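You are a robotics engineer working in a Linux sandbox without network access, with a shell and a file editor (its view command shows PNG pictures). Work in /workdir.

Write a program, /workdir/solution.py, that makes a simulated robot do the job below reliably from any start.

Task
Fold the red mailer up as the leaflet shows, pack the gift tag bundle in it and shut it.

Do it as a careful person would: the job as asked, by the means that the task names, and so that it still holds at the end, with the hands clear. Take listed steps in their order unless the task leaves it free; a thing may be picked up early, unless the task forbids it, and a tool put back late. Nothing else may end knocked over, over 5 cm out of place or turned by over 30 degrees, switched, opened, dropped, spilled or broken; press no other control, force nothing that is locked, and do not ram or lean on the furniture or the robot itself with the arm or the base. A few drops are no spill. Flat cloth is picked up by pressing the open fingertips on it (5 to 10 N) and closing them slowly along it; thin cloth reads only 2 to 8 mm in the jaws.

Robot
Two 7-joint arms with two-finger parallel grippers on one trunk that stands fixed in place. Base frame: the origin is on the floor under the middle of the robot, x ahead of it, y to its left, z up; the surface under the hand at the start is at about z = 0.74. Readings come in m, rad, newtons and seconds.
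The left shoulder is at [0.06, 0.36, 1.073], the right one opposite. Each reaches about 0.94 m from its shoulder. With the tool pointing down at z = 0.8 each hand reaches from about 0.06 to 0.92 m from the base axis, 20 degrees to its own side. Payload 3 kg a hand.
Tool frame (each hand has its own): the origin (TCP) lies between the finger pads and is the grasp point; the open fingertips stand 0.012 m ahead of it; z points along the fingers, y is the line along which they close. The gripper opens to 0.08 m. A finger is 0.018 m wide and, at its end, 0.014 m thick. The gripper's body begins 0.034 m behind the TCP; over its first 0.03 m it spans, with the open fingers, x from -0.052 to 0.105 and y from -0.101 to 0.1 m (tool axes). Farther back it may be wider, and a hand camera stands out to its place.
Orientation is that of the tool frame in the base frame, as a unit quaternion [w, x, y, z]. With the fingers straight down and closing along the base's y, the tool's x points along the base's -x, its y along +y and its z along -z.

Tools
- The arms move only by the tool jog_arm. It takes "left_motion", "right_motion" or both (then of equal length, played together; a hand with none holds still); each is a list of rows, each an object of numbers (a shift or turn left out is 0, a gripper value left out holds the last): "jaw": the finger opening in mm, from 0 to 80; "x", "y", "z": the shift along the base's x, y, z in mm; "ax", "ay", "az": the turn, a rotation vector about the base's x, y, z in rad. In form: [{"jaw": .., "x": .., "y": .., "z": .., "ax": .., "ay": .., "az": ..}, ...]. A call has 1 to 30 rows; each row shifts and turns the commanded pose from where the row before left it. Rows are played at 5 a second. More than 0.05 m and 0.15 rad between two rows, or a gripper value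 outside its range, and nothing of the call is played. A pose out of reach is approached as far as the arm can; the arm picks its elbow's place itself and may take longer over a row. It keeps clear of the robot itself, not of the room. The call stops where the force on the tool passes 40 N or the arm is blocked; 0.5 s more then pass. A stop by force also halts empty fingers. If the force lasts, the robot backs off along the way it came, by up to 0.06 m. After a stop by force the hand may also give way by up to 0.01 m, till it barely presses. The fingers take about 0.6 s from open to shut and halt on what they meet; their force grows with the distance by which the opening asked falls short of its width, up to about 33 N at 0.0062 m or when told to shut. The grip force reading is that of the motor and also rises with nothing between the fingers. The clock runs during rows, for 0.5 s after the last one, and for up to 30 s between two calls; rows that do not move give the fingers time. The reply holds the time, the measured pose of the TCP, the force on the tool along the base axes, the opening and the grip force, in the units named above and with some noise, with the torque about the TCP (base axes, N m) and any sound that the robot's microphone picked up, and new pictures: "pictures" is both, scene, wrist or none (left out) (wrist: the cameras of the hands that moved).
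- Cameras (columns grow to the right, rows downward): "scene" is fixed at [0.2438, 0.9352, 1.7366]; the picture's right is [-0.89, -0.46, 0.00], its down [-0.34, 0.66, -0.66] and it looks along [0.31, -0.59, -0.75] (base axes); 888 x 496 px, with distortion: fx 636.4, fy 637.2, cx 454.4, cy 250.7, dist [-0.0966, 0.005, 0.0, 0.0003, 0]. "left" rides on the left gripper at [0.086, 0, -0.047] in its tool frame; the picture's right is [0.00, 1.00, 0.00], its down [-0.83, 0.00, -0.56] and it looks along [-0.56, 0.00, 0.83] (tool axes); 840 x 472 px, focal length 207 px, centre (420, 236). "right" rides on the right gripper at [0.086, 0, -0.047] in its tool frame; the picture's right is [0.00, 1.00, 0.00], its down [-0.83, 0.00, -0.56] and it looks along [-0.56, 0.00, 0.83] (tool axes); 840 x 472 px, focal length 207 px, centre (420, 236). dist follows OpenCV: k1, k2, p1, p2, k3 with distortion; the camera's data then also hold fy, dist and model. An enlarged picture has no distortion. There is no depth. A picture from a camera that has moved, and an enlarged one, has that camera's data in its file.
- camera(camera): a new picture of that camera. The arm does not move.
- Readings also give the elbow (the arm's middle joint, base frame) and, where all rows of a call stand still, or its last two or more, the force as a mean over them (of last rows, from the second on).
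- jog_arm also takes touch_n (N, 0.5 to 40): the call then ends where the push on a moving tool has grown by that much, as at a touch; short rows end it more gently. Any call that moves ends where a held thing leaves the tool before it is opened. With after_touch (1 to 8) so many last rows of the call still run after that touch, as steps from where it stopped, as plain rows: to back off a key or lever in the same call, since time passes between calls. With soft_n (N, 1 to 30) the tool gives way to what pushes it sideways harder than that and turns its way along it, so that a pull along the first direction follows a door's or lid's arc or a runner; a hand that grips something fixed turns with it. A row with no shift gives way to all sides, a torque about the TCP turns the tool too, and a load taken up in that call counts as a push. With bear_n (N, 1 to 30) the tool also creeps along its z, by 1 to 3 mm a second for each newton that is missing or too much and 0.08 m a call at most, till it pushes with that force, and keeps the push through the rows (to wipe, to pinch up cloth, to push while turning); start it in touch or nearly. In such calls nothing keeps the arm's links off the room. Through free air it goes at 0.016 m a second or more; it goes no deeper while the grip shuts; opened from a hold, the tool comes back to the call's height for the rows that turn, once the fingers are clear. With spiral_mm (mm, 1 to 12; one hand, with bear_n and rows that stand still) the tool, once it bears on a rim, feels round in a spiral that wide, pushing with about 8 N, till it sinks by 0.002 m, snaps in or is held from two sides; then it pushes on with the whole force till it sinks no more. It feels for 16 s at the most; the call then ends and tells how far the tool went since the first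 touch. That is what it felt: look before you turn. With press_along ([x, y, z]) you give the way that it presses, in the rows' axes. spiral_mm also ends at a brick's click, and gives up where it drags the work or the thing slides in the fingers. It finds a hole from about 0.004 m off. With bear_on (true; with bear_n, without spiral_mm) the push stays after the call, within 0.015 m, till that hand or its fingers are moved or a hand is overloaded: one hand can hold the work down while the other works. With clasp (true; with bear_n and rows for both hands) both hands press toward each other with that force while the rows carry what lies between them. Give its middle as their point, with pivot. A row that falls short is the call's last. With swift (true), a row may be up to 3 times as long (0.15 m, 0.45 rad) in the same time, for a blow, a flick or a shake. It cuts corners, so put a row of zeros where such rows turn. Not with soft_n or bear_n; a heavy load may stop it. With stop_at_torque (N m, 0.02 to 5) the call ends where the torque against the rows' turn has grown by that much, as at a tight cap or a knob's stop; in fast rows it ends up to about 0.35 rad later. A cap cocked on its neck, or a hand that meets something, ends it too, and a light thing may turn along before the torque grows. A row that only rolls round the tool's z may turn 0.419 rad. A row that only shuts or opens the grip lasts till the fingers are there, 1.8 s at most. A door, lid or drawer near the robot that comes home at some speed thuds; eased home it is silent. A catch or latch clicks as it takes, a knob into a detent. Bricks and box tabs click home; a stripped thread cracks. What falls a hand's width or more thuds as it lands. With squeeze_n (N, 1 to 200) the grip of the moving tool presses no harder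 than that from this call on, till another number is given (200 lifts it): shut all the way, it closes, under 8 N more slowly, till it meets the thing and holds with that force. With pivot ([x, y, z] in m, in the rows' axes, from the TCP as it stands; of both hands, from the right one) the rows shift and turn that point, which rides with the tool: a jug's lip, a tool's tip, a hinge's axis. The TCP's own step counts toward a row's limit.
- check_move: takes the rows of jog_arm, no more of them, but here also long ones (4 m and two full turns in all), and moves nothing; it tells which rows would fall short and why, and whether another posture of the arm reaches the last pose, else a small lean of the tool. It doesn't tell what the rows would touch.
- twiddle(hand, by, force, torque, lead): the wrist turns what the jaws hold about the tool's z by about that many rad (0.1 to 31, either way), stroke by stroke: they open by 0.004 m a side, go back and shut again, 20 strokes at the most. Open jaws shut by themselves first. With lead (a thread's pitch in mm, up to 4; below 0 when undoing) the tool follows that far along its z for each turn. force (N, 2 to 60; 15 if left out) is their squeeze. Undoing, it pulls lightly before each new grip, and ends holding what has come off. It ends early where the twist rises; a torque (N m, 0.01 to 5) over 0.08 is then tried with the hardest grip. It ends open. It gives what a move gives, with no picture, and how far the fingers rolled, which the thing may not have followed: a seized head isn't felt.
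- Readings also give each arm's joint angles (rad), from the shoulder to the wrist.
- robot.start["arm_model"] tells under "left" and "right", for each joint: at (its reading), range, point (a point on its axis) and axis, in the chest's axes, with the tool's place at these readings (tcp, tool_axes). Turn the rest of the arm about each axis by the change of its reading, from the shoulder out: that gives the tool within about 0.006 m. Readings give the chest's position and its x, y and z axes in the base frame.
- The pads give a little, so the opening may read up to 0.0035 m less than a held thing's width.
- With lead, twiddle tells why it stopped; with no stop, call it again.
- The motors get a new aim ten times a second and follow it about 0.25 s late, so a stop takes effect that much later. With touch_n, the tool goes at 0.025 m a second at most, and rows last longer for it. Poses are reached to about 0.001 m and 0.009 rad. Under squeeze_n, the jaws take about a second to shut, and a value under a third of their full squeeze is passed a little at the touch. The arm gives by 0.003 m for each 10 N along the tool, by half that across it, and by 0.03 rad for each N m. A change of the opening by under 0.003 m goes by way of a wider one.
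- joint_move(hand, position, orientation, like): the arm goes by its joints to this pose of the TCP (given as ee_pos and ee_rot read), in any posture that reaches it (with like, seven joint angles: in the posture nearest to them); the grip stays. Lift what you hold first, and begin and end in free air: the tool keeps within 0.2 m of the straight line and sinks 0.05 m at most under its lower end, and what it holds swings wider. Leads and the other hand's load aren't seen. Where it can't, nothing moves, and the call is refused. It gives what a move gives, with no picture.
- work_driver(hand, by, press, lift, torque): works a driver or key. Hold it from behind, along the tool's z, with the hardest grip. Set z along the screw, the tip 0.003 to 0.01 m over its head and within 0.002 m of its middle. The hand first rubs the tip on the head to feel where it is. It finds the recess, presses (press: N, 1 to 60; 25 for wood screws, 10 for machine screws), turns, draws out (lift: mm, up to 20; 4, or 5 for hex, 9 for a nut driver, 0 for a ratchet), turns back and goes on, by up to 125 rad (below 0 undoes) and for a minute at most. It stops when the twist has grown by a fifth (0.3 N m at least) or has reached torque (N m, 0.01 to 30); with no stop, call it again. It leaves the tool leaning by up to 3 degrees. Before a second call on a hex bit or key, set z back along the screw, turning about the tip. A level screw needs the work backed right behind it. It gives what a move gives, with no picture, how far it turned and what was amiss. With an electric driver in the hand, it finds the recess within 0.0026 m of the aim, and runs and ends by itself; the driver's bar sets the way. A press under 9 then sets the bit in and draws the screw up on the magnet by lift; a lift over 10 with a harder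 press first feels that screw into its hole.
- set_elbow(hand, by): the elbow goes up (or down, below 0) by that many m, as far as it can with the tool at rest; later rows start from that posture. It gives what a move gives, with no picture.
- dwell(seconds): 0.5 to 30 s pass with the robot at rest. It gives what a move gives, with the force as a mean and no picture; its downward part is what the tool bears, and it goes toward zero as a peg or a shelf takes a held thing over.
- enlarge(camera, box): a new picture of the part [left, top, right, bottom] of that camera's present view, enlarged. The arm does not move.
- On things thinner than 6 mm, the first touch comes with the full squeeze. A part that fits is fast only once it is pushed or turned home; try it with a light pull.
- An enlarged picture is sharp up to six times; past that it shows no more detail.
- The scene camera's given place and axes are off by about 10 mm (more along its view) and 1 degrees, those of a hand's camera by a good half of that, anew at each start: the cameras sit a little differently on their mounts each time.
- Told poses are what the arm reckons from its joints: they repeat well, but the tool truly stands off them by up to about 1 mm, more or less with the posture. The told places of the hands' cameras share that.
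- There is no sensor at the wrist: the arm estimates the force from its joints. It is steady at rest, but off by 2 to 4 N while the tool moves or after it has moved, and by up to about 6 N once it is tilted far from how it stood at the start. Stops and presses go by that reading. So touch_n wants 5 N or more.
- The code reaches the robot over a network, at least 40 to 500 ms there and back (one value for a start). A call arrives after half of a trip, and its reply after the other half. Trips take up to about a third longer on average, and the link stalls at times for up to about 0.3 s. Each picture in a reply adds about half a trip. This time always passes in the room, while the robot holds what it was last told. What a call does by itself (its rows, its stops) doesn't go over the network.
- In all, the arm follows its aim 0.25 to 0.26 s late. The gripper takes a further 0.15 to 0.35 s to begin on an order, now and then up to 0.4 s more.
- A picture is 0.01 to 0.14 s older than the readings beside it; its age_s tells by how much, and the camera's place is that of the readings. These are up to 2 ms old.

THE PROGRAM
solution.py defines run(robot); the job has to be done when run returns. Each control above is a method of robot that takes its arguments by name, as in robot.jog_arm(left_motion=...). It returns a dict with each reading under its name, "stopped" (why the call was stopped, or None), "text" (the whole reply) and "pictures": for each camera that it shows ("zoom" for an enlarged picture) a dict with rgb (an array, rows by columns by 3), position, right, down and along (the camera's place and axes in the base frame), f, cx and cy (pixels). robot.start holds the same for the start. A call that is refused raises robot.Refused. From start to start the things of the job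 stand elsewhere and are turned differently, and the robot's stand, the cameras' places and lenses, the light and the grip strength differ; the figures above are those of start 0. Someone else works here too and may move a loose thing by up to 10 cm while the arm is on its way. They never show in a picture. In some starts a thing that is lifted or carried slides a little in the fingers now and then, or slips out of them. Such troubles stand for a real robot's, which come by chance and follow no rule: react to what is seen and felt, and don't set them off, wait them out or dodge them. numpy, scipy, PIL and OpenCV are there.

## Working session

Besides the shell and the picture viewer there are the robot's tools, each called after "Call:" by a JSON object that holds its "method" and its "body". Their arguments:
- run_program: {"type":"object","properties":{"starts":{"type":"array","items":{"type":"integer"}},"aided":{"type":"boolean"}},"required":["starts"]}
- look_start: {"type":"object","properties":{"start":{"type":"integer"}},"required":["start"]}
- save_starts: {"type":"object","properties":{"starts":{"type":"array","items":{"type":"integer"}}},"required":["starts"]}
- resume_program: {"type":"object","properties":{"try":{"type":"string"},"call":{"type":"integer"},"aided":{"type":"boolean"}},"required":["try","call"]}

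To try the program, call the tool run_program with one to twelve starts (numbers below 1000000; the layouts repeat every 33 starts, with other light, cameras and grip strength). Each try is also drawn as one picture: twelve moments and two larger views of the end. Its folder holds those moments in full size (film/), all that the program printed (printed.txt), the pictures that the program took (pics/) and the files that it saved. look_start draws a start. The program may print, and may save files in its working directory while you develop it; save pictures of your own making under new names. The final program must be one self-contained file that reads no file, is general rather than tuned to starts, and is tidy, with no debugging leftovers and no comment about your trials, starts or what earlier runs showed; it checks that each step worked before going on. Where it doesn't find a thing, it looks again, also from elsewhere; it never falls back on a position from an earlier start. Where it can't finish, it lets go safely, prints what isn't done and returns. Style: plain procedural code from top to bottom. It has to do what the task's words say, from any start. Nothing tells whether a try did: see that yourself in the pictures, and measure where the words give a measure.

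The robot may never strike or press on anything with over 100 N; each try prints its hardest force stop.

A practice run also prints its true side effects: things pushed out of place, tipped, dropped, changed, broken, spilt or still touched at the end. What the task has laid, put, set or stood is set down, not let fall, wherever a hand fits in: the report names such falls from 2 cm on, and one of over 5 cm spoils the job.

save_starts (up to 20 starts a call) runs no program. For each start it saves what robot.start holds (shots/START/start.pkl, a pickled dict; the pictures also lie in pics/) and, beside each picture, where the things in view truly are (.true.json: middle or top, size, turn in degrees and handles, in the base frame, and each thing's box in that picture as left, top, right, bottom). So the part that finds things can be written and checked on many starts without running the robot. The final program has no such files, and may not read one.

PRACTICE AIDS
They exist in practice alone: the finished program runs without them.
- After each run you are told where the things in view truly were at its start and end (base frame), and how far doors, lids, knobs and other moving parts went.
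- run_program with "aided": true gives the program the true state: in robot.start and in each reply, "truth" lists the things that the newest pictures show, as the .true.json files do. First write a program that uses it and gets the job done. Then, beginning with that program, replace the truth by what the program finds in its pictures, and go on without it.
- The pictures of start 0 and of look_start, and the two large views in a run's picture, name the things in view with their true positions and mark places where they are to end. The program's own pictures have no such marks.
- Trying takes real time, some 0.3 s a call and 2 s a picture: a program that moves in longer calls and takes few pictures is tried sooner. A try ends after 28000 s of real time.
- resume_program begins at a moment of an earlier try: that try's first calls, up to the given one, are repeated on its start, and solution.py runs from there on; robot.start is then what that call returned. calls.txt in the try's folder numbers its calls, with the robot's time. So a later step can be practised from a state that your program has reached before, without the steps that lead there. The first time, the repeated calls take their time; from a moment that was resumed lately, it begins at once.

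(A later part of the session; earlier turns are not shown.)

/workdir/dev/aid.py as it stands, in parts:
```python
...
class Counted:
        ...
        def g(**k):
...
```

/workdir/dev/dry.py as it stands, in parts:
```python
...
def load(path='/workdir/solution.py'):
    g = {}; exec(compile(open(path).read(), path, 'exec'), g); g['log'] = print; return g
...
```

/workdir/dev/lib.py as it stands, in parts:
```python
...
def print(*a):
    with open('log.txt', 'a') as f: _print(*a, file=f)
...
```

```bash
cd /workdir && cat src/b_sight.py
```

```text
# ---------------------------------------------------------------- the mailer's shape

def both_sides(half):
    return half + [(-u, v) for u, v in reversed(half)]


def cut_pattern():
    """Panels of the blank: name, parent, crease (axis, place) and flat outline."""
    panels = [
        ('base', None, None, both_sides([(85.85, -53.5), (85.85, 53.5)])),
        ('front', 'base', ('v', -53.5), both_sides([(0, -93), (7, -96), (10, -103), (83.35, -103), (83.35, -53.5)])),
        ('back', 'base', ('v', 53.5), both_sides([(83.35, 53.5), (83.35, 103.5)])),
        ('lid', 'back', ('v', 103.5), both_sides([(78.5, 103.5), (78.5, 208)])),
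        ('flap', 'lid', ('v', 208), both_sides([(74, 208), (74, 234), (71.3, 244.5), (64, 251.8), (54, 254.5)]))]
    for side in (1, -1):
        ear = [(83.35, 55.5), (133.5, 55.5), (133.5, 86), (110, 100.5), (83.35, 102)]
        for name, parent, crease, outline in (
                ('front ear', 'front', 83.35, [(u, -v) for u, v in ear]),
                ('back ear', 'back', 83.35, ear),
                ('wing', 'lid', 77.45, [(77.45, 105), (100, 119), (112, 135), (120.5, 152), (120.5, 189), (77.45, 204)]),
                ('outer', 'base', 85.85, [(85.85, -54.3), (135.75, -54.3), (135.75, 54.3), (85.85, 54.3)]),
                ('ridge', ('outer', side), 135.75, [(135.75, -53), (140.55, -53), (140.55, 53), (135.75, 53)]),
                ('inner', ('ridge', side), 140.55, [(140.55, -51.5), (190.5, -48.5), (190.5, 48.5), (140.55, 51.5)])):
            panels.append(((name, side), parent, ('u', side * crease), [(side * u, v) for u, v in outline]))
    return panels


PANELS = cut_pattern()


def panel_corners(pose, folds):
    """Corners of every panel in the base frame; folds maps a panel's name to its angle."""
    frames = {None: (turn('z', pose[2]), place(pose, (0, 0, 1.2)))}
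    corners = []
    for name, parent, crease, outline in PANELS:
        rot, origin = frames[parent]
        if folds.get(name):
            axis, at = crease
            point = np.array([at, 0, 0] if axis == 'u' else [0, at, 0])
            bend = turn('y', -np.sign(at) * folds[name]) if axis == 'u' else turn('x', np.sign(at) * folds[name])
            rot, origin = rot @ bend, origin + rot @ (point - bend @ point)
        frames[name] = rot, origin
        corners.append(origin + np.array(outline) @ rot[:, :2].T)
    return corners


# ---------------------------------------------------------------- seeing

CLEAR_ROWS = 280                 # the hand hides the picture below this row
GRID = np.meshgrid(np.arange(250, 1100, 2.0), np.arange(-650, 750, 2.0), indexing='ij')
mount = np.zeros(6)              # error of the right hand camera's told place and axes


def make_view(picture):
    rgb = cv2.GaussianBlur(picture['rgb'].astype(np.float32), (0, 0), 0.7)
    red, green, blue = np.moveaxis(rgb + 6, 2, 0)
    return dict(origin=np.array(picture['position']) * 1000, f=picture['f'], centre=np.array([picture['cx'], picture['cy']]) - 0.5,
                axes=np.column_stack([picture['right'], picture['down'], picture['along']]),
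                light=np.log(red + green + blue), yellow=np.log(green / blue), tint=red - green,
                red=((red > 1.6 * green) & (red > 1.5 * blue) & (green < 1.35 * blue)).astype(np.float32))


def eye(view, error=mount):
    return view['origin'] + view['axes'] @ error[:3], view['axes'] @ Rotation.from_rotvec(error[3:], degrees=True).as_matrix()


def project(view, points, error=mount):
    origin, axes = eye(view, error)
    local = (points - origin) @ axes
    return view['centre'] + view['f'] * local[..., :2] / np.maximum(local[..., 2:], 1)


def sample(image, pixels):
    """Values at pixel positions; NaN outside the clear part of the picture."""
    pixels = np.clip(pixels, -9, 2000).astype(np.float32)
    return cv2.remap(image[:CLEAR_ROWS], pixels[..., 0], pixels[..., 1], cv2.INTER_LINEAR, borderValue=np.nan)


def from_above(view, layer, height=0):
    """A layer of the view laid out on GRID at a height."""
    return sample(view[layer], project(view, np.stack([*GRID, np.full_like(GRID[0], MAT + height)], -1)))


def filled(shape, polygons):
    mask = np.zeros(shape, np.uint8)
    for polygon in polygons:
        cv2.fillPoly(mask, [np.round(np.clip(polygon, -3000, 3000) * 8).astype(np.int32)], 1, shift=3)
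    return mask.astype(np.float32)


def search_mailer(view, folds, about, yaws):
    """Rough pose at which the mailer's outline covers the red best."""
    red = np.nan_to_num(2 * from_above(view, 'red')[::2, ::2] - 1)
    red = cv2.copyMakeBorder(red, 80, 80, 80, 80, cv2.BORDER_CONSTANT, value=0)
    origin = eye(view)[0]
    found = []
    for yaw in yaws:
        cast = [origin + (corners - origin) * (origin[2] - MAT) / (origin[2] - corners[:, 2:]) for corners in panel_corners((*about, yaw), folds)]
        inside = filled((161, 161), [(corners[:, 1::-1] - about[::-1]) / 4 + 80 for corners in cast])
        score = cv2.matchTemplate(red, 1.5 * inside - 0.5 * cv2.dilate(inside, np.ones((9, 9))), cv2.TM_CCORR)
        row, column = np.unravel_index(score.argmax(), score.shape)
        found.append((score.max(), GRID[0][2 * row, 0], GRID[1][0, 2 * column], yaw))
    return max(found)[1:]


def rim_weights():
    """Matrices that turn the stacked corners into points on the edges and into their directions."""
    points, ways, first = [], [], 0
    total = sum(len(panel[3]) for panel in PANELS)
    for *_, outline in PANELS:
        ends = np.eye(total)[first:first + len(outline)]
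        for i in range(len(outline)):
            count = int(np.hypot(*np.subtract(outline[i], outline[i - 1])) // 6)
            points += [ends[i - 1] + (k + 0.5) / count * (ends[i] - ends[i - 1]) for k in range(count)]
            ways += [(ends[i] - ends[i - 1]) / 100] * count
        first += len(outline)
    return np.array(points), np.array(ways)


RIM, RIM_WAYS = rim_weights()


def match_outline(view, corners, error, reach):
    """For the rim points on the model's outline: their normals and where the red ends along them."""
    stacked = np.vstack(corners)
    pixels = project(view, RIM @ stacked, error)
    along = project(view, (RIM + RIM_WAYS) @ stacked, error) - pixels
    normal = along[:, ::-1] * [1, -1] / (np.linalg.norm(along, axis=1, keepdims=True) + 1e-9)
    model = filled(view['red'].shape, [project(view, panel, error) for panel in corners])
    sides = sample(model, pixels[:, None] + np.array([-5, -2.5, 2.5, 5])[:, None] * normal[:, None])
    outward = (sides[:, 1] > 0.9) & (sides[:, 2:].sum(1) < 0.1)
    inward = (sides[:, 2] > 0.9) & (sides[:, :2].sum(1) < 0.1)
    index = np.flatnonzero(outward | inward)
    if not len(index):
        return index, np.zeros((0, 2)), np.zeros((0, 2)), 0
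    normal = normal[index] * np.where(outward[index], 1, -1)[:, None]
    steps = np.arange(-reach - 2, reach + 2.1, 0.5)
    line = pixels[index, None] + steps[:, None] * normal[:, None]
    red, tint = sample(view['red'], line), sample(view['tint'], line)
    drop = np.nan_to_num((tint[:, 2:-6] - tint[:, 6:-2]) * (red[:, :-8] > 0.5) * (red[:, 8:] < 0.5))
    best = (drop / (1 + (steps[4:-4] / reach) ** 2)).argmax(1)
    near = np.clip(drop - 0.6 * drop[np.arange(len(best)), best, None], 0, None) * (abs(np.arange(drop.shape[1]) - best[:, None]) <= 3)
    good = near.sum(1) > 0
    offset = near[good] @ steps[4:-4] / near[good].sum(1)
    return index[good], normal[good], pixels[index[good]] + offset[:, None] * normal[good], len(index)


def fit_mailer(views, pose, folds, loose=(), calibrate=False):
    """Refine the pose, the loose folds and, if asked, the camera's mount on the outline in the views.

    Returns the pose, the folds and the share of the outline that was found where the model has it.
    """
    start = np.array([*pose, *(folds[name] for name in loose), *(mount if calibrate else ())], float)
    slack = np.array([50, 50, 20] + [8] * len(loose) + [4, 4, 4, 0.5, 0.5, 0.5] * calibrate)

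    def unpack(values):
        return panel_corners(values[:3], {**folds, **dict(zip(loose, values[3:]))}), values[-6:] if calibrate else mount

    def misses(values):
        corners, error = unpack(values)
        points = RIM @ np.vstack(corners)
        return np.concatenate([((project(view, points[index], error) - seen) * normal).sum(1)
                               for view, (index, normal, seen, _) in zip(views, matches)] + [(values - start) / slack])
    values = start
    for reach in (20, 14, 9, 6, 4, 3):
        matches = [match_outline(view, *unpack(values), reach) for view in views]
        values = least_squares(misses, values, loss='cauchy', f_scale=reach / 5, x_scale=slack, max_nfev=8).x
    if calibrate:
        mount[:] = values[-6:]
    share = (abs(misses(values)[:-len(start)]) < 1.5).sum() / max(40, sum(match[3] for match in matches))
    return (values[0], values[1], wrap(values[2])), {**folds, **dict(zip(loose, values[3:]))}, share


def steps_across(view, axis, within):
    """Rise in brightness along x (axis 0) or y (axis 1) that runs straight across a part of GRID."""
    light = np.where(within & (from_above(view, 'red') == 0), from_above(view, 'light'), np.nan)
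    rise = np.ma.masked_invalid(np.roll(light, -2, axis) - np.roll(light, 2, axis))
    return np.where(rise.count(1 - axis) > 40, np.ma.median(rise, 1 - axis).filled(0), 0)


def find_table_edge(view):
    """The table's front edge: the long straight step from the dark floor up to its top."""
    rise = steps_across(view, 0, (GRID[0] < eye(view)[0][0] + 30) & (abs(GRID[1] - 50) < 400))
    peak = rise.argmax()
    weight = np.clip(rise - rise[peak] / 2, 0, None) * (abs(np.arange(len(rise)) - peak) < 5)
    return float(weight @ GRID[0][:, 0] / weight.sum()) if rise[peak] > 0.2 else None


def mismatch(view, pose, folds):
    """Number of pixels that are red outside the model's outline or not red inside it."""
    model = filled(view['red'].shape, [project(view, panel) for panel in panel_corners(pose, folds)])
    return abs(model - view['red'])[:CLEAR_ROWS].sum()


def find_bundle(view, edge, about, radius):
    """Pose of the bundle near a place: a tan block of its size with nothing like it round it."""
    yellow = from_above(view, 'yellow')
    on_mat = (GRID[0] > edge + 30) & (GRID[0] < edge + 420) & (abs(GRID[1]) < 450) & (from_above(view, 'red') == 0)
    if not on_mat.any():
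        return None
    plain = np.percentile(yellow[on_mat], 35)
    tan = np.minimum(*(np.nan_to_num((from_above(view, 'yellow', height) - plain) * (1 - from_above(view, 'red', height)))
                       for height in (0, 22)))
    tan = np.clip((tan - 0.12) / 0.2, 0, 1).astype(np.float32)
    allowed = (np.hypot(GRID[0] - about[0], GRID[1] - about[1]) < radius) & (GRID[0] > edge) & (GRID[0] < edge + 450)
    found = []
    for yaw in range(-90, 90, 10):
        inner, outer = (filled((71, 71), [cv2.boxPoints(((35, 35), (length, length - 16), 90 - yaw))]) for length in (39, 58))
        ring = outer - cv2.dilate(inner, np.ones((7, 7)))
        score = cv2.filter2D(tan, -1, inner / inner.sum() - 1.5 * ring / ring.sum()) * allowed
        found.append((score.max(), GRID[0].flat[score.argmax()], GRID[1].flat[score.argmax()], yaw))
    score, *pose = max(found)
    if score < 0.4:
        return None
    points = np.column_stack([axis[cv2.blur(tan, (2, 2)) * tan > 0.4] for axis in GRID])
    points = points[(abs((points - pose[:2]) @ turn('z', pose[2])[:2, :2]) < (48, 33)).all(1)]
    centre, (length, width), yaw = cv2.minAreaRect(points.astype(np.float32))
    if length < width:
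        length, width, yaw = width, length, yaw + 90
    return np.array([*centre, wrap(2 * yaw) / 2] if abs(length - 80) < 12 and abs(width - 48) < 10 else pose)
```

```bash
cd /workdir && cat dev/dry2.py && cat /tmp/d1.py; cat dev/build.py; cat dev/sum.sh; cat dev/aid.py; nproc
```

```text
"""dry run of the whole job with ideal vision"""
import sys, glob, pickle, numpy as np
sys.path.insert(0, '/workdir/dev'); import dry
np.set_printoptions(precision=0, suppress=True, linewidth=200)
T = pickle.load(open('/workdir/dev/truth.pkl', 'rb')); P = pickle.load(open('/workdir/dev/poses.pkl', 'rb'))
class R(dry.Dry):
    grip = {}
    def reply(s):
        r = super().reply()
        for h in s.q:
            if s.jaw[h] == 0: r[h + '_grip_force'] = 30; r[h + '_width'] = s.grip.get('w', 0.0035)
        r['text'] = 'heard: click, click'
        return r
    def jog_arm(s, **k):
        r = super().jog_arm(**k); fr = sys._getframe(1); names = []
        while fr and fr.f_code.co_name not in ('attempt', 'run'):
            if fr.f_code.co_name not in ('move', 'go'): names.append('%s:%d' % (fr.f_code.co_name, fr.f_lineno - fr.f_code.co_firstlineno))
            fr = fr.f_back
        s.report('<'.join(names[:3])); return r
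def load():
    g = {}; exec(compile(''.join(open(f).read() for f in sorted(glob.glob('/workdir/src/*.py'))), 'sol', 'exec'), g); return g
def go(k, edge, box, bundle, verbose=False):
    print('----', k, edge, np.array(box), np.array(bundle)); g = load(); r = R(k, edge, None, verbose); W = dict(bundle=np.array(bundle, float))
    g['photograph'] = lambda robot: None
    def survey(robot):
        for a in (((660, 0), 420, 180), (box, 300, -90), ((560, box[1]), 400, 0), (box, 275, -60)): g['look'](robot, *a)
        return dict(pose=box, folds={}, fixed={}), edge
    def observe(robot, m, *o, from_behind=False):
        g['look'](robot, m['pose'], 300, -110 + g['wrap'](2 * (m['pose'][2] + 110)) / 2)
        if from_behind: g['look'](robot, g['place'](m['pose'], (-15, 25, 0)), 275, m['pose'][2] + 130)
        g['park'](robot, 'right')
        if o: m['folds'].update(o[0])
        m['folds'].update(m['fixed'])
    att = g['attempt']
    def attempt(robot, step, *d):
        R.grip['w'] = 0.0486 if step.__name__ == 'move_bundle' else 0.0035
        if step.__name__ == 'move_bundle': pass
        ok = att(robot, step, *d)
        if step.__name__ == 'move_bundle': W['bundle'] = np.array(d[2][-1], float)
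        if step.__name__ == 'draw_bundle_in':
            b = W['bundle']; inw = g['SHOULDER']['right'] - b[:2]; b[:2] += inw / np.linalg.norm(inw) * (np.linalg.norm(inw) - 765 + 45)
        if step.__name__ == 'slide_blank': print('   stroke', d[0], d[1], np.array(d[2][-1]), len(d[2]))
        if not ok: print('BLOCKED', step.__name__)
        if verbose is None: print(step.__name__, 't=%.0f' % r.t)
        return ok
    g.update(survey=survey, observe=observe, attempt=attempt, find_bundle=lambda *a: W['bundle'].copy())
    g['run'](r); print('t=%.0f calls %d' % (r.t, r.n)); return r
if __name__ == '__main__':
    for k in map(int, sys.argv[1:]):
        print(T[k], P[k])
def step(name, edge, *d, k=15):
    g = load(); r = R(k, edge, None, False); r.report = lambda *a: None; R.grip['w'] = 0.0035
    g['note'](r.start); g['aim'].update({h: g['measured'](h) for h in g['HANDS']}); g['park'](r, 'left', 'right'); r.worst = {}
    ok = g['attempt'](r, g[name], *d)
    print(name, edge, *[np.array(x) for x in d], ok, ' '.join('%s=%s(%s)' % (k, *v) for k, v in r.worst.items()), flush=True)
import sys; sys.path.insert(0,'dev'); import dry2, dry, numpy as np
# trace the smallest j6 per call for the side steps
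def trace(name, edge, *d):
    g = dry2.load(); r = dry2.R(15, edge, None, False); r.report = lambda *a: None; dry2.R.grip['w']=0.0035
    g['note'](r.start); g['aim'].update({h: g['measured'](h) for h in g['HANDS']}); g['park'](r,'left','right'); r.worst={}
    ik = dry.kin.ik; J=[]
    def ik2(h,*a):
        o = ik(h,*a); J.append((round(float(o[0][5]),2), h[0], r.n)); return o
    dry.kin.ik = ik2; n0=r.n
    ok = g['attempt'](r, g[name], *d); dry.kin.ik = ik
    m=min(J); print(name, edge, d, ok, 'j6min', m[0], m[1], 'call', m[2]-n0, ' '.join('%s=%s(%s)' % (k,*v) for k,v in r.worst.items()), flush=True)
if __name__=='__main__':
  for x in (600,620,640):
    for s in (1,-1):
        trace('fold_ears',347,(x,15,-90),s)
"""build.py [final] [from=RUN:CALL] [stop=step] [block=1] [x=file]"""
import sys, glob, runpy, os
os.chdir('/workdir'); a = dict(x.split('=') if '=' in x else (x, 1) for x in sys.argv[1:])
s = ''.join(open(f).read() for f in sorted(glob.glob('src/*.py')))
if 'final' not in a:
    st, call = None, 0
    if 'from' in a:
        r, call = a['from'].split(':'); st = open('runs/%s/state_%s.pkl' % (r, call), 'rb').read()
    s += open('dev/aid.py').read() + 'STATE = %r\nFROM = %s\nSTOP_AFTER = %r\nSTOP_ON_BLOCK = %r\n' % (st, call, a.get('stop'), 'block' in a)
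    if 'x' in a: s += open('dev/' + a['x']).read()
open('solution.py', 'w').write(s); assert runpy.run_path('solution.py')['run']
#!/bin/bash
# sum.sh RUNPREFIX : one short block per start
for d in /workdir/runs/$1_start*; do echo "== $(basename $d) $(grep -o 'edge [0-9.]*' $d/log.txt | head -1) | $(tail -1 $d/printed.txt | cut -c1-90)"
grep '^\*' $d/log.txt | grep -v '^\* \(seen\|bundle #[0-9]* \[\|survey\)\|click' | sed -e 's/the force on the tool passed its limit//; s/out of reach, approached as far as the arm can//; s/(the reading.*//' | cut -c1-130 | uniq | head -${2:-8}
grep '^\* seen' $d/log.txt | tail -1 | cut -c1-200; done

# ---------------------------------------------------------------- development aids
import builtins, sys, pickle, traceback
np.set_printoptions(precision=1, suppress=True, linewidth=200)
DEV = {'box': (600, 0, -90), 'th': {}, 'calls': 0, 'last': ''}
def log(*a):
    with open('log.txt', 'a') as f: builtins.print(*a, file=f)
def f1(v): return '[' + ' '.join('%.1f' % x for x in v) + ']'
def f0(v): return '[' + ' '.join('%.0f' % x for x in v) + ']'
def short(n): return ''.join(w[0] if w not in ('wing', 'wall') else w[:2] for w in n.split()[2:])
def truth(): return now.get('truth') or []
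def angles(): return ' '.join(sorted('%s=%.0f' % (short(t['name']), t['now']) for t in truth() if 'now' in t and 'mailer' in t['name'] and abs(t['now']) > 0.9))
def say(tag):
    box = DEV['box']; B = turn('z', box[2]); c = place(box, (0, 0, 0))
    m = [t for t in truth() if t['name'] == 'red mailer']
    mm = (f0(B.T @ (np.array(m[0]['centre']) * 1000 - c)) + ' y%.0f t%.0f' % (wrap(m[0]['yaw'] - box[2]), m[0]['tilt'])) if m else ''
    hs = ''
    for h in HANDS:
        p, R = measured(h); q = B.T @ (p + R @ np.array(TIP, float) - c)
        if q[2] < 200: hs += ' %s%s f%s' % (h[0].upper(), f1(q), f0(B.T @ np.array(now[h + '_wrist_force']))) + (' w%.1f' % (1000 * now[h + '_width']) if now[h + '_grip_force'] > 4 else '')
    log('%s #%d t=%.0f%s | %s %s' % (tag, DEV['calls'], now['t'], hs, angles(), mm))
class Counted:
    def __init__(s, robot): s._r = robot
    def __getattr__(s, n):
        f = getattr(s._r, n)
        if n not in ('jog_arm', 'camera', 'enlarge', 'dwell', 'check_move', 'joint_move', 'set_elbow'): return f
        def g(**k):
            DEV['calls'] += 1; r = f(**k); now.update(r)
            fr = sys._getframe(1)
            while fr.f_code.co_name in ('move', 'photograph', 'go'): fr = fr.f_back
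            name = fr.f_code.co_name
            if n == 'jog_arm' and (r['stopped'] or name not in ('travel', 'let_go')): say('  %s:%d' % (name, fr.f_lineno - fr.f_code.co_firstlineno))
            with open('joints.txt', 'a') as fj: builtins.print(DEV['calls'], n, name, *(np.round(now[h + '_joint angles'], 2).tolist() for h in HANDS), file=fj)
            if r['stopped']: log('* STOPPED', r['stopped'][:90], *('[' + ' '.join('%.2f' % x for x in now[h + '_joint angles']) + ']' for h in HANDS))
            for l in sorted(set(r['text'].split('\n'))):
                if l.startswith('heard') or 'short' in l: log('*  >', l[:200])
            return r
        return g
_observe, _attempt, _survey, _find, _fit, _run = observe, attempt, survey, find_bundle, fit_mailer, run
def fit_mailer(views, *a, **k):
    r = _fit(views, *a, **k); DEV['share'][r[0]] = r[2]; DEV['seen'] = truth(); return r
DEV['share'] = {}
def report(mailer, tag):
    DEV['box'] = p = mailer['pose']; m = [t for t in DEV['seen'] if t['name'] == 'red mailer']
    err = f1([*(turn('z', p[2]).T @ (np.array(m[0]['centre']) * 1000 - place(p, (0, 0, 0))))[:2], wrap(m[0]['yaw'] - p[2])]) if m else ''
    fo = ' '.join('%s=%.0f' % (n if isinstance(n, str) else ''.join(w[0] for w in n[0].split()) + '+-'[n[1] < 0], a) for n, a in mailer['folds'].items() if n not in mailer['fixed'])
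    log('* %s #%d t=%.0f %s sh%.2f err%s %s | %s' % (tag, DEV['calls'], now['t'], f1(p), DEV['share'].get(p, 0), err, fo, angles()))
    DEV['mailer'] = mailer
    pickle.dump(dict(mailer=mailer, edge=DEV.get('edge'), mount=mount.copy(), bundle=DEV.get('bundle')), open('state_%d.pkl' % DEV['calls'], 'wb'))
def observe(robot, mailer, *o, **k):
    _observe(robot, mailer, *o, **k); report(mailer, 'seen')
def survey(robot):
    mailer, DEV['edge'] = _survey(robot); report(mailer, 'survey edge %.1f mount %s' % (DEV['edge'], f1(mount))); return mailer, DEV['edge']
def find_bundle(*a):
    b = _find(*a); t = [t for t in truth() if t['name'] == 'gift tag bundle']
    if b is not None: DEV['bundle'] = b
    log('* bundle #%d' % DEV['calls'], None if b is None else f1(b), ('true ' + f0([*np.array(t[0]['centre']) * 1000, wrap(2 * t[0]['yaw']) / 2])) if t else ''); return b
def attempt(robot, step, *d):
    ok = _attempt(robot, step, *d)
    if not ok: log('* BLOCKED', step.__name__)
    if step.__name__ == STOP_AFTER or (not ok and STOP_ON_BLOCK): DEV['halt'] = True
    return ok
_until = until
def until(*a):
    for _ in _until(*a):
        if DEV.get('halt'): raise Unfinished('dev halt')
        yield
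def run(robot):
    robot = Counted(robot)
    if not STATE: return _run(robot)
    DEV['calls'] = FROM; note(robot.start); aim.update({h: measured(h) for h in HANDS})
    st = pickle.loads(STATE); mount[:] = st['mount']; mailer, edge = st['mailer'], st['edge']; DEV.update(box=mailer['pose'], edge=edge, bundle=st['bundle'])
    try:
        if ('outer', 1) not in mailer['fixed']: fold_up(robot, mailer, edge)
        if ('wing', 1) not in mailer['fixed']: pack(robot, mailer, edge, st['bundle'])
        shut(robot, mailer, edge); print('done')
    except (Unfinished, Blocked) as e: print('not done', e)
def begin(robot, call, box):
    robot = Counted(robot); DEV.update(calls=call, box=box); note(robot.start); aim.update({h: measured(h) for h in HANDS}); return robot
def true_box():
    m = [t for t in truth() if t['name'] == 'red mailer'][0]; return (m['centre'][0] * 1000, m['centre'][1] * 1000, m['yaw'])
2
```

```bash
cd /workdir && python -c "
import pickle
L=pickle.load(open('dev/layouts.pkl','rb'))
import numpy as np
for k in sorted(L): print(k, np.round(L[k]['box']), np.round(L[k]['bundle']), L[k]['edge'])
"; ls shots/0 shots/0/pics; cat shots/0/pics/*scene*.true.json | head -c 2500
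```

```text
0 [653. 206.  -4.] [577.  -8. 751. 180.] None
1 [579. 161. -94.] [ 718. -128.  751.  -59.] None
2 [529. 229.  25.] [ 725.   16.  751. -122.] None
3 [590. -23. -94.] [ 798. -225.  751.  -57.] None
4 [ 604.  182. -116.] [ 683.  -28.  752. -109.] None
5 [660. 120. -70.] [729. -83. 752.  65.] None
6 [650.  33. -12.] [ 719. -180.  751.   89.] None
7 [594. -28. -93.] [ 753. -244.  751.  155.] None
8 [ 620.  -23. -125.] [ 721. -182.  753.   35.] 495.0
9 [583. 178. -28.] [609. -99. 751. -25.] None
10 [667.  -9.   7.] [ 791. -174.  751.   18.] None
11 [525. -88. -20.] [ 628. -337.  751. -155.] None
12 [587. 108. -43.] [ 634. -118.  751.  140.] None
13 [ 554.   76. -118.] [ 743. -147.  751.   67.] None
14 [534. 185. -87.] [668. -98. 751. -52.] None
15 [595.  52. -17.] [ 664. -204.  751.   82.] None
16 [598.  52. -79.] [ 737. -147.  751.  112.] None
17 [654.  69. -44.] [ 831. -132.  751.  -99.] None
18 [670. 179. -34.] [847. -64. 751. -34.] None
19 [594.   8. -14.] [ 626. -174.  751.   -8.] None
20 [618. -87. -16.] [ 629. -283.  751.  -47.] None
21 [689. 185. -30.] [765. -18. 751.  25.] None
22 [586.  67.  68.] [ 730. -160.  751. -162.] None
23 [644.  -4. -49.] [ 845. -224.  751.   98.] None
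24 [675.   6.  16.] [ 714. -203.  751.  148.] None
25 [552. 117. 114.] [ 713. -109.  751.   83.] None
26 [586. 178.   8.] [ 670. -147.  751. -121.] None
27 [623.  -2. -93.] [ 718. -264.  751. -164.] None
28 [621. 175. -87.] [ 712. -157.  751. -124.] None
29 [610.  27. -78.] [ 720. -236.  751.  -47.] None
30 [ 633.  128. -161.] [ 681. -209.  751. -147.] None
31 [ 538.   59. -108.] [ 729. -124.  751.   63.] None
32 [707. 117.  25.] [839. -82. 751.  45.] None
shots/0:
pics
start.pkl

shots/0/pics:
000_left.json
000_left.png
000_left.true.json
000_right.json
000_right.png
000_right.true.json
000_scene.json
000_scene.png
000_scene.true.json
{"time_s": 0.0, "things": [{"name": "red mailer", "centre": [0.653, 0.206, 0.741], "size": [0.171, 0.107, 0.002], "yaw": -4.0, "tilt": 0, "foot_top_z": [0.74, 0.742], "box": [385, 230, 483, 289]}, {"name": "gift tag bundle", "centre": [0.577, -0.008, 0.751], "size": [0.081, 0.049, 0.022], "yaw": 180.0, "tilt": 0, "foot_top_z": [0.74, 0.761], "box": [490, 182, 530, 213]}, {"name": "red mailer inside", "top": [0.653, 0.21, 0.742], "size": [0.132, 0.081], "yaw": -4.0}, {"name": "red mailer left lid wing", "centre": [0.567, 0.369, 0.741], "handles": [[0.552, 0.382, 0.741]], "moves": "turns", "axis": [0.06, 1.0, 0.0], "pivot": [0.585, 0.365, 0.741], "now": 0.0, "shut_open": [90.0, 0.0], "box": [411, 305, 446, 348]}, {"name": "red mailer left back ear", "centre": [0.551, 0.289, 0.741], "handles": [[0.533, 0.286, 0.741]], "moves": "turns", "axis": [0.06, 1.0, 0.0], "pivot": [0.574, 0.29, 0.741], "now": 0.0, "shut_open": [90.0, 0.0], "box": [443, 290, 476, 312]}, {"name": "red mailer lid", "centre": [0.662, 0.361, 0.741], "moves": "turns", "axis": [1.0, -0.06, 0.0], "pivot": [0.659, 0.309, 0.741], "now": -0.0, "shut_open": [90.0, 0.0], "box": [343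, 272, 439, 345]}, {"name": "red mailer tuck flap", "centre": [0.667, 0.435, 0.741], "handles": [[0.668, 0.45, 0.741]], "moves": "turns", "axis": [1.0, -0.06, 0.0], "pivot": [0.666, 0.413, 0.741], "now": -0.0, "shut_open": [90.0, 0.0], "box": [335, 309, 408, 358]}, {"name": "red mailer back wall", "centre": [0.658, 0.284, 0.741], "moves": "turns", "axis": [1.0, -0.06, 0.0], "pivot": [0.656, 0.259, 0.741], "now": -0.0, "shut_open": [90.0, 0.0], "box": [371, 254, 456, 306]}, {"name": "red mailer left wall top", "centre": [0.515, 0.214, 0.741], "moves": "turns", "axis": [0.06, 1.0, 0.0], "pivot": [0.517, 0.214, 0.741], "now": 0.0, "shut_open": [90.0, 0.0], "box": [480, 264, 506, 300]}, {"name": "red mailer left outer wall", "centre": [0.542, 0.213, 0.741], "moves": "turns", "axis": [0.06, 1.0, 0.0], "pivot": [0.567, 0.211, 0.741], "now": -0.0, "shut_open": [90.0, 0.0], "box": [456, 253, 506, 301]}, {"name": "red mailer left inner wall", "centre": [0.488, 0.216, 0.741], "handles": [[0.471, 0.217, 0.741]], "moves": "turns", "axis": [0.06, 1.0, 0.0], "pivot": [0.512, 0.214, 0.741], "now": 0.0, "shut_open": [90.0, 0.0], "box": [482, 266, 527, 310]}, {"name": "red mailer left front ear", "centre": [0.542, 0.136, 0.741], "handles": [[0.524, 0.141, 0.741]], "moves": "turns", "axis": [0.06, 1.0, 0.0], "pivot": [0.565, 0.132, 0.741],
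```

```bash
cd /workdir && cat > dev/plan_all.py <<'EOF'
import sys, json, glob, pickle, numpy as np
sys.path.insert(0,'dev'); import dry2
L=pickle.load(open('dev/layouts.pkl','rb')); g=dry2.load()
names=None
for k in sorted(L):
    th=json.load(open(glob.glob('shots/%d/pics/*scene*.true.json'%k)[0]))['things']
    lf=[t for t in th if 'leaflet' in t['name'] or 'stand' in t['name']]
    c=[t.get('centre') for t in lf if t.get('centre')]
    e=None
    if c: e=347+50*round((c[0][0]*1000-447-347-10)/50)
    L[k]['edge']=e
    if e is None: print(k,'no leaflet'); continue
    goal=g['station']('front',e); box=tuple(L[k]['box']); n=0; out=[]
    try:
        while not g['lies_at']({'pose':box},goal) and n<7:
            corner,leans,poses=g['plan_stroke'](box,goal,e); box=tuple(poses[-1]); n+=1; out.append((corner,leans,len(poses)))
        print(k,e,np.round(c[0][0],3),np.round(L[k]['box']),n,out, '' if n<7 else 'FAIL')
    except Exception as ex: print(k,e,'EXC',ex,out,box)
pickle.dump(L,open('dev/layouts.pkl','wb'))
EOF
python dev/plan_all.py
```

```text
0 no leaflet
1 no leaflet
2 no leaflet
3 no leaflet
4 no leaflet
5 no leaflet
6 no leaflet
7 no leaflet
8 no leaflet
9 no leaflet
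10 no leaflet
11 no leaflet
12 no leaflet
13 no leaflet
14 no leaflet
15 no leaflet
16 no leaflet
17 no leaflet
18 no leaflet
19 no leaflet
20 no leaflet
21 no leaflet
22 no leaflet
23 no leaflet
24 no leaflet
25 no leaflet
26 no leaflet
27 no leaflet
28 no leaflet
29 no leaflet
30 no leaflet
31 no leaflet
32 no leaflet
```

```bash
cd /workdir && python - <<'EOF'
import json,glob
for k in (25,26,4,3,8,32,13):
    th=json.load(open(glob.glob('shots/%d/pics/*scene*.true.json'%k)[0]))['things']
    print(k,[(t['name'],t.get('centre'),t.get('size'),t.get('yaw')) for t in th if 'mailer' not in t['name']])
EOF
```

```text
25 [('gift tag bundle', [0.713, -0.109, 0.751], [0.081, 0.049, 0.022], 83.0)]
26 [('gift tag bundle', [0.67, -0.147, 0.751], [0.081, 0.049, 0.022], -121.0)]
4 [('gift tag bundle', [0.683, -0.028, 0.752], [0.081, 0.049, 0.022], -109.0), ('reindeer hind leg', [0.602, -0.439, 0.754], [0.029, 0.105, 0.004], -90.0)]
3 [('gift tag bundle', [0.798, -0.225, 0.751], [0.081, 0.049, 0.022], -57.0)]
8 [('gift tag bundle', [0.721, -0.182, 0.753], [0.081, 0.049, 0.022], 35.0), ('reindeer hind leg', [0.702, -0.653, 0.754], [0.029, 0.105, 0.004], -90.0), ('reindeer foreleg', [0.702, -0.711, 0.754], [0.024, 0.104, 0.004], -90.0), ('reindeer foreleg', [0.702, -0.597, 0.754], [0.024, 0.104, 0.004], -90.0), ('ribbed rest', [0.702, -0.625, 0.746], [0.104, 0.224, 0.012], 0.0), ('reindeer hind leg', [0.702, -0.539, 0.754], [0.029, 0.105, 0.004], -90.0)]
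32 [('gift tag bundle', [0.839, -0.082, 0.751], [0.081, 0.049, 0.022], 45.0), ('reindeer hind leg', [0.752, -0.49, 0.754], [0.029, 0.105, 0.004], -90.0)]
13 [('gift tag bundle', [0.743, -0.147, 0.751], [0.081, 0.049, 0.022], 67.0)]
```

```bash
cd /workdir && cat > dev/plan_all.py <<'EOF'
import sys, json, glob, pickle, numpy as np
sys.path.insert(0,'dev'); import dry2
L=pickle.load(open('dev/layouts.pkl','rb')); g=dry2.load()
for k in sorted(L):
  res=[]
  for e in (347,397,447,497,547):
    if not 100 < L[k]['box'][0]-e < 270: continue
    goal=g['station']('front',e); box=tuple(L[k]['box']); n=0; out=[]
    try:
        while not g['lies_at']({'pose':box},goal) and n<7:
            corner,leans,poses=g['plan_stroke'](box,goal,e); box=tuple(poses[-1]); n+=1; out.append((corner,leans,len(poses)))
        res.append('%d:%d%s'%(e,n,'' if n<7 else ' FAIL %s'%np.round(box)))
    except Exception as ex: res.append('%d: EXC %s'%(e,np.round(box)))
  print(k,np.round(L[k]['box']),res)
EOF
time python dev/plan_all.py
```

```text
0 [653. 206.  -4.] ['397:2', '447:3', '497:3', '547:3']
1 [579. 161. -94.] ['347:7 FAIL [478. 162. -90.]', '397:1', '447:1']
2 [529. 229.  25.] ['347:7 FAIL [502. 162.  -9.]', '397:2']
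3 [590. -23. -94.] ['347:7 FAIL [478. 162. -90.]', '397:1', '447:1']
4 [ 604.  182. -116.] ['347:7 FAIL [478. 162. -90.]', '397:2', '447:1', '497:1']
5 [660. 120. -70.] ['397:1', '447:1', '497:1', '547:1']
6 [650.  33. -12.] ['397:2', '447:2', '497:2', '547:2']
7 [594. -28. -93.] ['347:7 FAIL [478. 162. -90.]', '397:1', '447:1']
8 [ 620.  -23. -125.] ['397:2', '447:1', '497:1']
9 [583. 178. -28.] ['347:1', '397:1', '447:1']
10 [667.  -9.   7.] ['397:2', '447:2', '497:2', '547:2']
11 [525. -88. -20.] ['347:1', '397:1']
12 [587. 108. -43.] ['347:1', '397:1', '447:1']
13 [ 554.   76. -118.] ['347:7 FAIL [478. 162. -90.]', '397:2', '447:1']
14 [534. 185. -87.] ['347:7 FAIL [478. 162. -90.]', '397:1']
15 [595.  52. -17.] ['347:1', '397:1', '447:1']
16 [598.  52. -79.] ['347:7 FAIL [478. 162. -90.]', '397:1', '447:1', '497:1']
17 [654.  69. -44.] ['397:1', '447:1', '497:1', '547:1']
18 [670. 179. -34.] ['447:2', '497:2', '547:2']
19 [594.   8. -14.] ['347:1', '397:1', '447:1']
20 [618. -87. -16.] ['397:1', '447:1', '497:1']
21 [689. 185. -30.] ['447:2', '497:2', '547:2']
22 [586.  67.  68.] ['347:7 FAIL [502. 162. -10.]', '397:2', '447:3']
23 [644.  -4. -49.] ['397:1', '447:1', '497:1']
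24 [675.   6.  16.] ['447:3', '497:3', '547:3']
25 [552. 117. 114.] ['347: EXC [522. 144. 161.]', '397:3', '447:3']
26 [586. 178.   8.] ['347:7 FAIL [502. 162. -10.]', '397:2', '447:2']
27 [623.  -2. -93.] ['397:1', '447:1', '497:1']
28 [621. 175. -87.] ['397:1', '447:1', '497:1']
29 [610.  27. -78.] ['347:7 FAIL [478. 162. -90.]', '397:1', '447:1', '497:1']
30 [ 633.  128. -161.] ['397:2', '447:1', '497:1']
31 [ 538.   59. -108.] ['347:7 FAIL [478. 162. -90.]', '397:2']
32 [707. 117.  25.] ['447:3', '497:3', '547:3']
real	0m3.100s
user	0m3.263s
sys	0m0.040s
```

```bash
cd /workdir && cat dev/kin.py | head -80; cat dev/dry.py | head -90; grep -n 'STOPPED\|BLOCKED\|seen\|survey' runs/058_start25*/log.txt | cut -c1-220 | head -20
```

```text
import numpy as np, pickle
from scipy.spatial.transform import Rotation as Rot
from scipy.optimize import least_squares
from scipy.spatial import cKDTree, ConvexHull
AM = pickle.load(open('/workdir/shots/0/start.pkl','rb'))['arm_model']
CH = np.array([0,0,1073.])
def rod(a,t):
    K=np.array([[0,-a[2],a[1]],[a[2],0,-a[0]],[-a[1],a[0],0]]); return np.eye(3)+np.sin(t)*K+(1-np.cos(t))*K@K
def fk(h,q,full=False):
    m=AM[h]; R=np.eye(3); t=np.zeros(3); pts=[]; axs=[]
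    for i in range(7):
        a=np.array(m['axis'][i]); a/=np.linalg.norm(a); p=np.array(m['point'][i])*1000
        pts.append(R@p+t+CH); axs.append(R@a)
        Ri=rod(a,q[i]-m['at'][i]); t=t+R@(p-Ri@p); R=R@Ri
    P=R@(np.array(m['tcp'])*1000)+t+CH; Rt=R@np.array(m['tool_axes']).T
    return (P,Rt,np.array(pts),np.array(axs)) if full else (P,Rt)
LO=np.array(AM['left']['range'])[:,0]; HI=np.array(AM['left']['range'])[:,1]
def ik(h,p,R,q0=None,w3=1.0):
    """damped IK keeping j3 small; limits ignored, margin reported"""
    q=np.array([0.3,0.4,0.1,2.0,0,0.7,0.]) if q0 is None else np.array(q0,float)
    for it in range(100):
        P,Rt,pts,axs=fk(h,q,True)
        e=np.r_[(p-P)/300,Rot.from_matrix(R@Rt.T).as_rotvec()]
        J=np.vstack([np.cross(axs,P-pts).T/300,axs.T])
        Jp=J.T@np.linalg.inv(J@J.T+1e-4*np.eye(6))
        g=np.zeros(7); g[2]=-(q[2]-0.1)*0.5*w3
        g+=-2*np.clip(q-(HI-0.25),0,None)+2*np.clip(LO+0.25-q,0,None)
        dq=Jp@e+(np.eye(7)-np.linalg.pinv(J)@J)@g*0.5
        n=np.abs(dq).max(); q=q+dq*min(1,0.3/max(n,1e-9)); q[3]=max(q[3],0.47)
        if n<1e-4: break
    P,Rt=fk(h,q); err=np.linalg.norm(p-P)
    if q0 is None:
        if q[6]>HI[6]+0.28: q[6]-=2*np.pi
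        if q[6]<LO[6]-0.28: q[6]+=2*np.pi
    return q,err,min((q-LO).min(),(HI-q).min())
def boxpts(x,y,z): return np.array([[a,b,c] for a in x for b in y for c in z],float)
def hand_parts(jaw):
    j=jaw/2; P={}
    for s,n in ((1,'f+'),(-1,'f-')):
        P[n]=np.vstack([boxpts((-9,9),(s*j,s*(j+13.5)),(12,)),boxpts((-10.5,10.5),(s*j,s*(j+25.5)),(-24,-35))])
    P['body']=np.vstack([boxpts((-17,17),(-98,98),(-34.5,)),boxpts((-20,20),(-104,104),(-46,-110)),boxpts((-32,32),(-32,32),(-100,))])
    P['block']=boxpts((-53,-28),(-18,18),(-44,-87))
    P['cam']=np.array([[x,y,z] for x,z in ((74,-62),(94,-47),(114,-72),(94,-88)) for y in (-16,16)],float)
    P['stalk']=np.array([[x,y,z] for x,z in ((28,-90),(32,-102),(80,-69),(86,-81)) for y in (-7,7)],float)
    a=np.linspace(0,2*np.pi,12,endpoint=False)
    P['l7']=np.array([[46*np.cos(t),46*np.sin(t),z] for t in a for z in (-108,-160)])
    P['grip']=boxpts((-25,25),(-100,100),(-108,-135))
    P['l6']=np.array([[54*np.cos(t),54*np.sin(t),z] for t in a for z in (-155,-265)])
    return P
def hand_world(p,R,jaw): return {k:v@R.T+p for k,v in hand_parts(jaw).items()}
def gjk(A,B):
    """distance between convex point sets (0 when they overlap), Gilbert's iteration with simplex QP"""
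    from scipy.optimize import nnls
    D=(A[:,None,:]-B[None,:,:]).reshape(-1,3)
    M=np.vstack([D.T,np.full(len(D),1e4)]); x,_=nnls(M,np.array([0,0,0,1e4]),maxiter=2000)
    return np.linalg.norm(D.T@x/x.sum())
def clearance(PA,PB,skip=()):
    best=(1e9,None)
    c=[]
    for a,A in PA.items():
        for b,B in PB.items():
            if (a,b) in skip or a in skip or b in skip: continue
            gap=np.linalg.norm(np.maximum(0,np.maximum(A.min(0)-B.max(0),B.min(0)-A.max(0))))
            c.append((gap,a,b))
    for gap,a,b in sorted(c):
        if gap>=best[0]: break
        d=gjk(PA[a],PB[b])
        if d<best[0]: best=(d,(a,b))
    return best
if __name__=='__main__':
    print(fk('left',[0.264,0.799,0.159,1.798,0.829,0.532,1.162]))
    P,R=fk('left',[0.264,0.799,0.159,1.798,0.829,0.532,1.162]); print(ik('left',P,R))
    P,R=fk('right',[0.415,0.569,0.162,2.232,-0.251,0.358,0.841]); print(P,ik('right',P,R))
"""kinematic dry run of a built program: reach, joint margins, arm-arm and table clearance per call"""
import sys, numpy as np, pickle, os
sys.path.insert(0, '/workdir/dev'); import kin
from scipy.spatial.transform import Rotation as Rot
def segdist(a, b, c, d):
    t = np.linspace(0, 1, 12)[:, None]; P = a + t * (b - a); Q = c + t * (d - c)
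    return np.sqrt(((P[:, None] - Q[None]) ** 2).sum(-1)).min()
def ball(c, r):
    k = np.arange(26) + .5; z = 1 - 2 * k / 26; a = k * 2.39996
    return c + 1.05 * r * np.c_[np.sqrt(1 - z * z) * np.cos(a), np.sqrt(1 - z * z) * np.sin(a), z]
def arm_parts(h, q, jaw):
    P, R, pts, axs = kin.fk(h, q, True); parts = kin.hand_world(P, R, jaw)
    w = pts[5]; a6 = axs[5]; a5 = axs[4] * np.sign((w - pts[3]) @ axs[4])
    parts['wrist'] = np.vstack([ball(w - a6 * 10, 52), ball(w + a6 * 75, 50)])
    parts['wrist2'] = np.vstack([ball(w, 50), ball(P - R[:, 2] * 207, 48)])
    parts['fore'] = np.vstack([ball(w + a6 * 75, 45), ball(w - a5 * 250, 60)])
    parts['elbow'] = np.vstack([ball(w - a5 * 250, 62), ball(pts[3], 75)])
    return parts
class Refused(Exception): pass
class Dry:
    dry = True; Refused = Refused
    def __init__(s, k=15, edge=390, box=None, verbose=True):
        st = pickle.load(open('/workdir/shots/%d/start.pkl' % k, 'rb')); s.edge = edge; s.verbose = verbose
        s.q = {h: np.array(st[h + '_joint angles']) for h in ('left', 'right')}
        s.pose = {h: kin.fk(h, s.q[h]) for h in s.q}; s.jaw = {h: 80. for h in s.q}; s.t = 0; s.n = 0; s.box = box
        s.start = s.reply(); s.worst = {}; s.obst = None
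    def reply(s):
        r = dict(t=s.t, stopped=None, text='', pictures={})
        for h in s.q:
            p, R = s.pose[h]; x, y, z, w = Rot.from_matrix(R).as_quat()
            r.update({h + '_ee_pos': p / 1000, h + '_ee_rot': [w, x, y, z], h + '_wrist_force': [0, 0, 0], h + '_wrist_torque': [0, 0, 0], h + '_width': s.jaw[h] / 1000, h + '_grip_force': 0, h + '_joint angles': s.q[h]})
        return r
    def joint_move(s, hand, position, orientation, like): s.q[hand] = kin.ik(hand, *s.pose[hand], np.array(like, float), 0)[0]; s.t += 1.6; s.n += 1; return s.reply()
    def dwell(s, seconds): s.t += seconds; return s.reply()
    def jog_arm(s, left_motion=None, right_motion=None, **kw):
        rows = {h: m for h, m in (('left', left_motion), ('right', right_motion)) if m}; s.n += 1
        N = len(next(iter(rows.values()))); res = dict(arms=(999, ''), table=(999, ''), joint=(9, ''), reach=(0, ''))
        for i in range(N):
            for h, m in rows.items():
                r = m[i]; p, R = s.pose[h]; d = np.array([r.get(k, 0) for k in 'xyz']); a = np.array([r.get(k, 0) for k in ('ax', 'ay', 'az')])
                assert np.linalg.norm(d) <= 50.01 and np.linalg.norm(a) <= 0.1501
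                s.pose[h] = (p + d, Rot.from_rotvec(a).as_matrix() @ R); s.jaw[h] = r.get('jaw', s.jaw[h])
                s.q[h], err, mar = kin.ik(h, *s.pose[h], s.q[h], 0)
                j = int(np.argmin(np.minimum(s.q[h] - kin.LO, kin.HI - s.q[h])))
                res['joint'] = min(res['joint'], (round(mar, 2), '%s j%d' % (h[0], j + 1))); res['reach'] = min(res['reach'], (-round(err), h[0]))
            if i % 2 and i != N - 1: continue
            A = {h: arm_parts(h, s.q[h], s.jaw[h]) for h in s.q}
            d, pair = kin.clearance(A['left'], A['right']); res['arms'] = min(res['arms'], (round(d), '%s/%s' % pair))
            slabs = dict(table=kin.boxpts((s.edge, s.edge + 600), (-900, 900), (600, 740)), stand=kin.boxpts((-200, 185), (-520, 520), (600, 745)),
                         leaflet=np.array([[x, y, z] for y in (-400, 500) for x, z in ((s.edge + 445, 740), (s.edge + 608, 997), (s.edge + 650, 740))], float))
            for h in rows:
                d, pair = kin.clearance(A[h], slabs, skip=(('f+', 'table'), ('f-', 'table'))); res['table'] = min(res['table'], (round(d), '%s %s/%s' % (h[0], *pair)))
        s.t += N * 0.2 + 0.7
        for k, v in res.items(): s.worst[k] = min(s.worst.get(k, v), v)
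        return s.reply()
    def report(s, tag, *a):
        res = s.worst; s.worst = {}
        if not res: return
        lim = dict(arms=18, table=9, joint=0.1, reach=-1)
        bad = [k for k in res if res[k][0] < lim[k]]
        if s.verbose or bad: print('%s %s: %s' % ('!!' if bad else '  ', tag, ' '.join('%s=%s(%s)' % (k, *res[k]) for k in (res if s.verbose else bad))))
def load(path='/workdir/solution.py'):
    g = {}; exec(compile(open(path).read(), path, 'exec'), g); g['log'] = print; return g
def go(edge, box, verbose=False, k=15):
    print('----', edge, box); g = load(); r = Dry(k, edge, box, verbose); g['say'] = r.report; g['run'](r); r.report('end'); print('t=%.0f' % r.t); return r
1:* survey edge 348.8 mount [2.8 4.1 -6.8 -0.1 -0.2 -0.1] #9 t=12 [552.7 117.4 114.1] sh0.99 err[-0.0 0.8 -0.1]  | 
12:* seen #31 t=51 [552.7 117.5 114.1] sh0.99 err[-0.1 0.9 -0.1]  | 
29:* seen #54 t=89 [511.2 158.4 -176.0] sh1.00 err[0.2 -0.6 0.0]  | 
```

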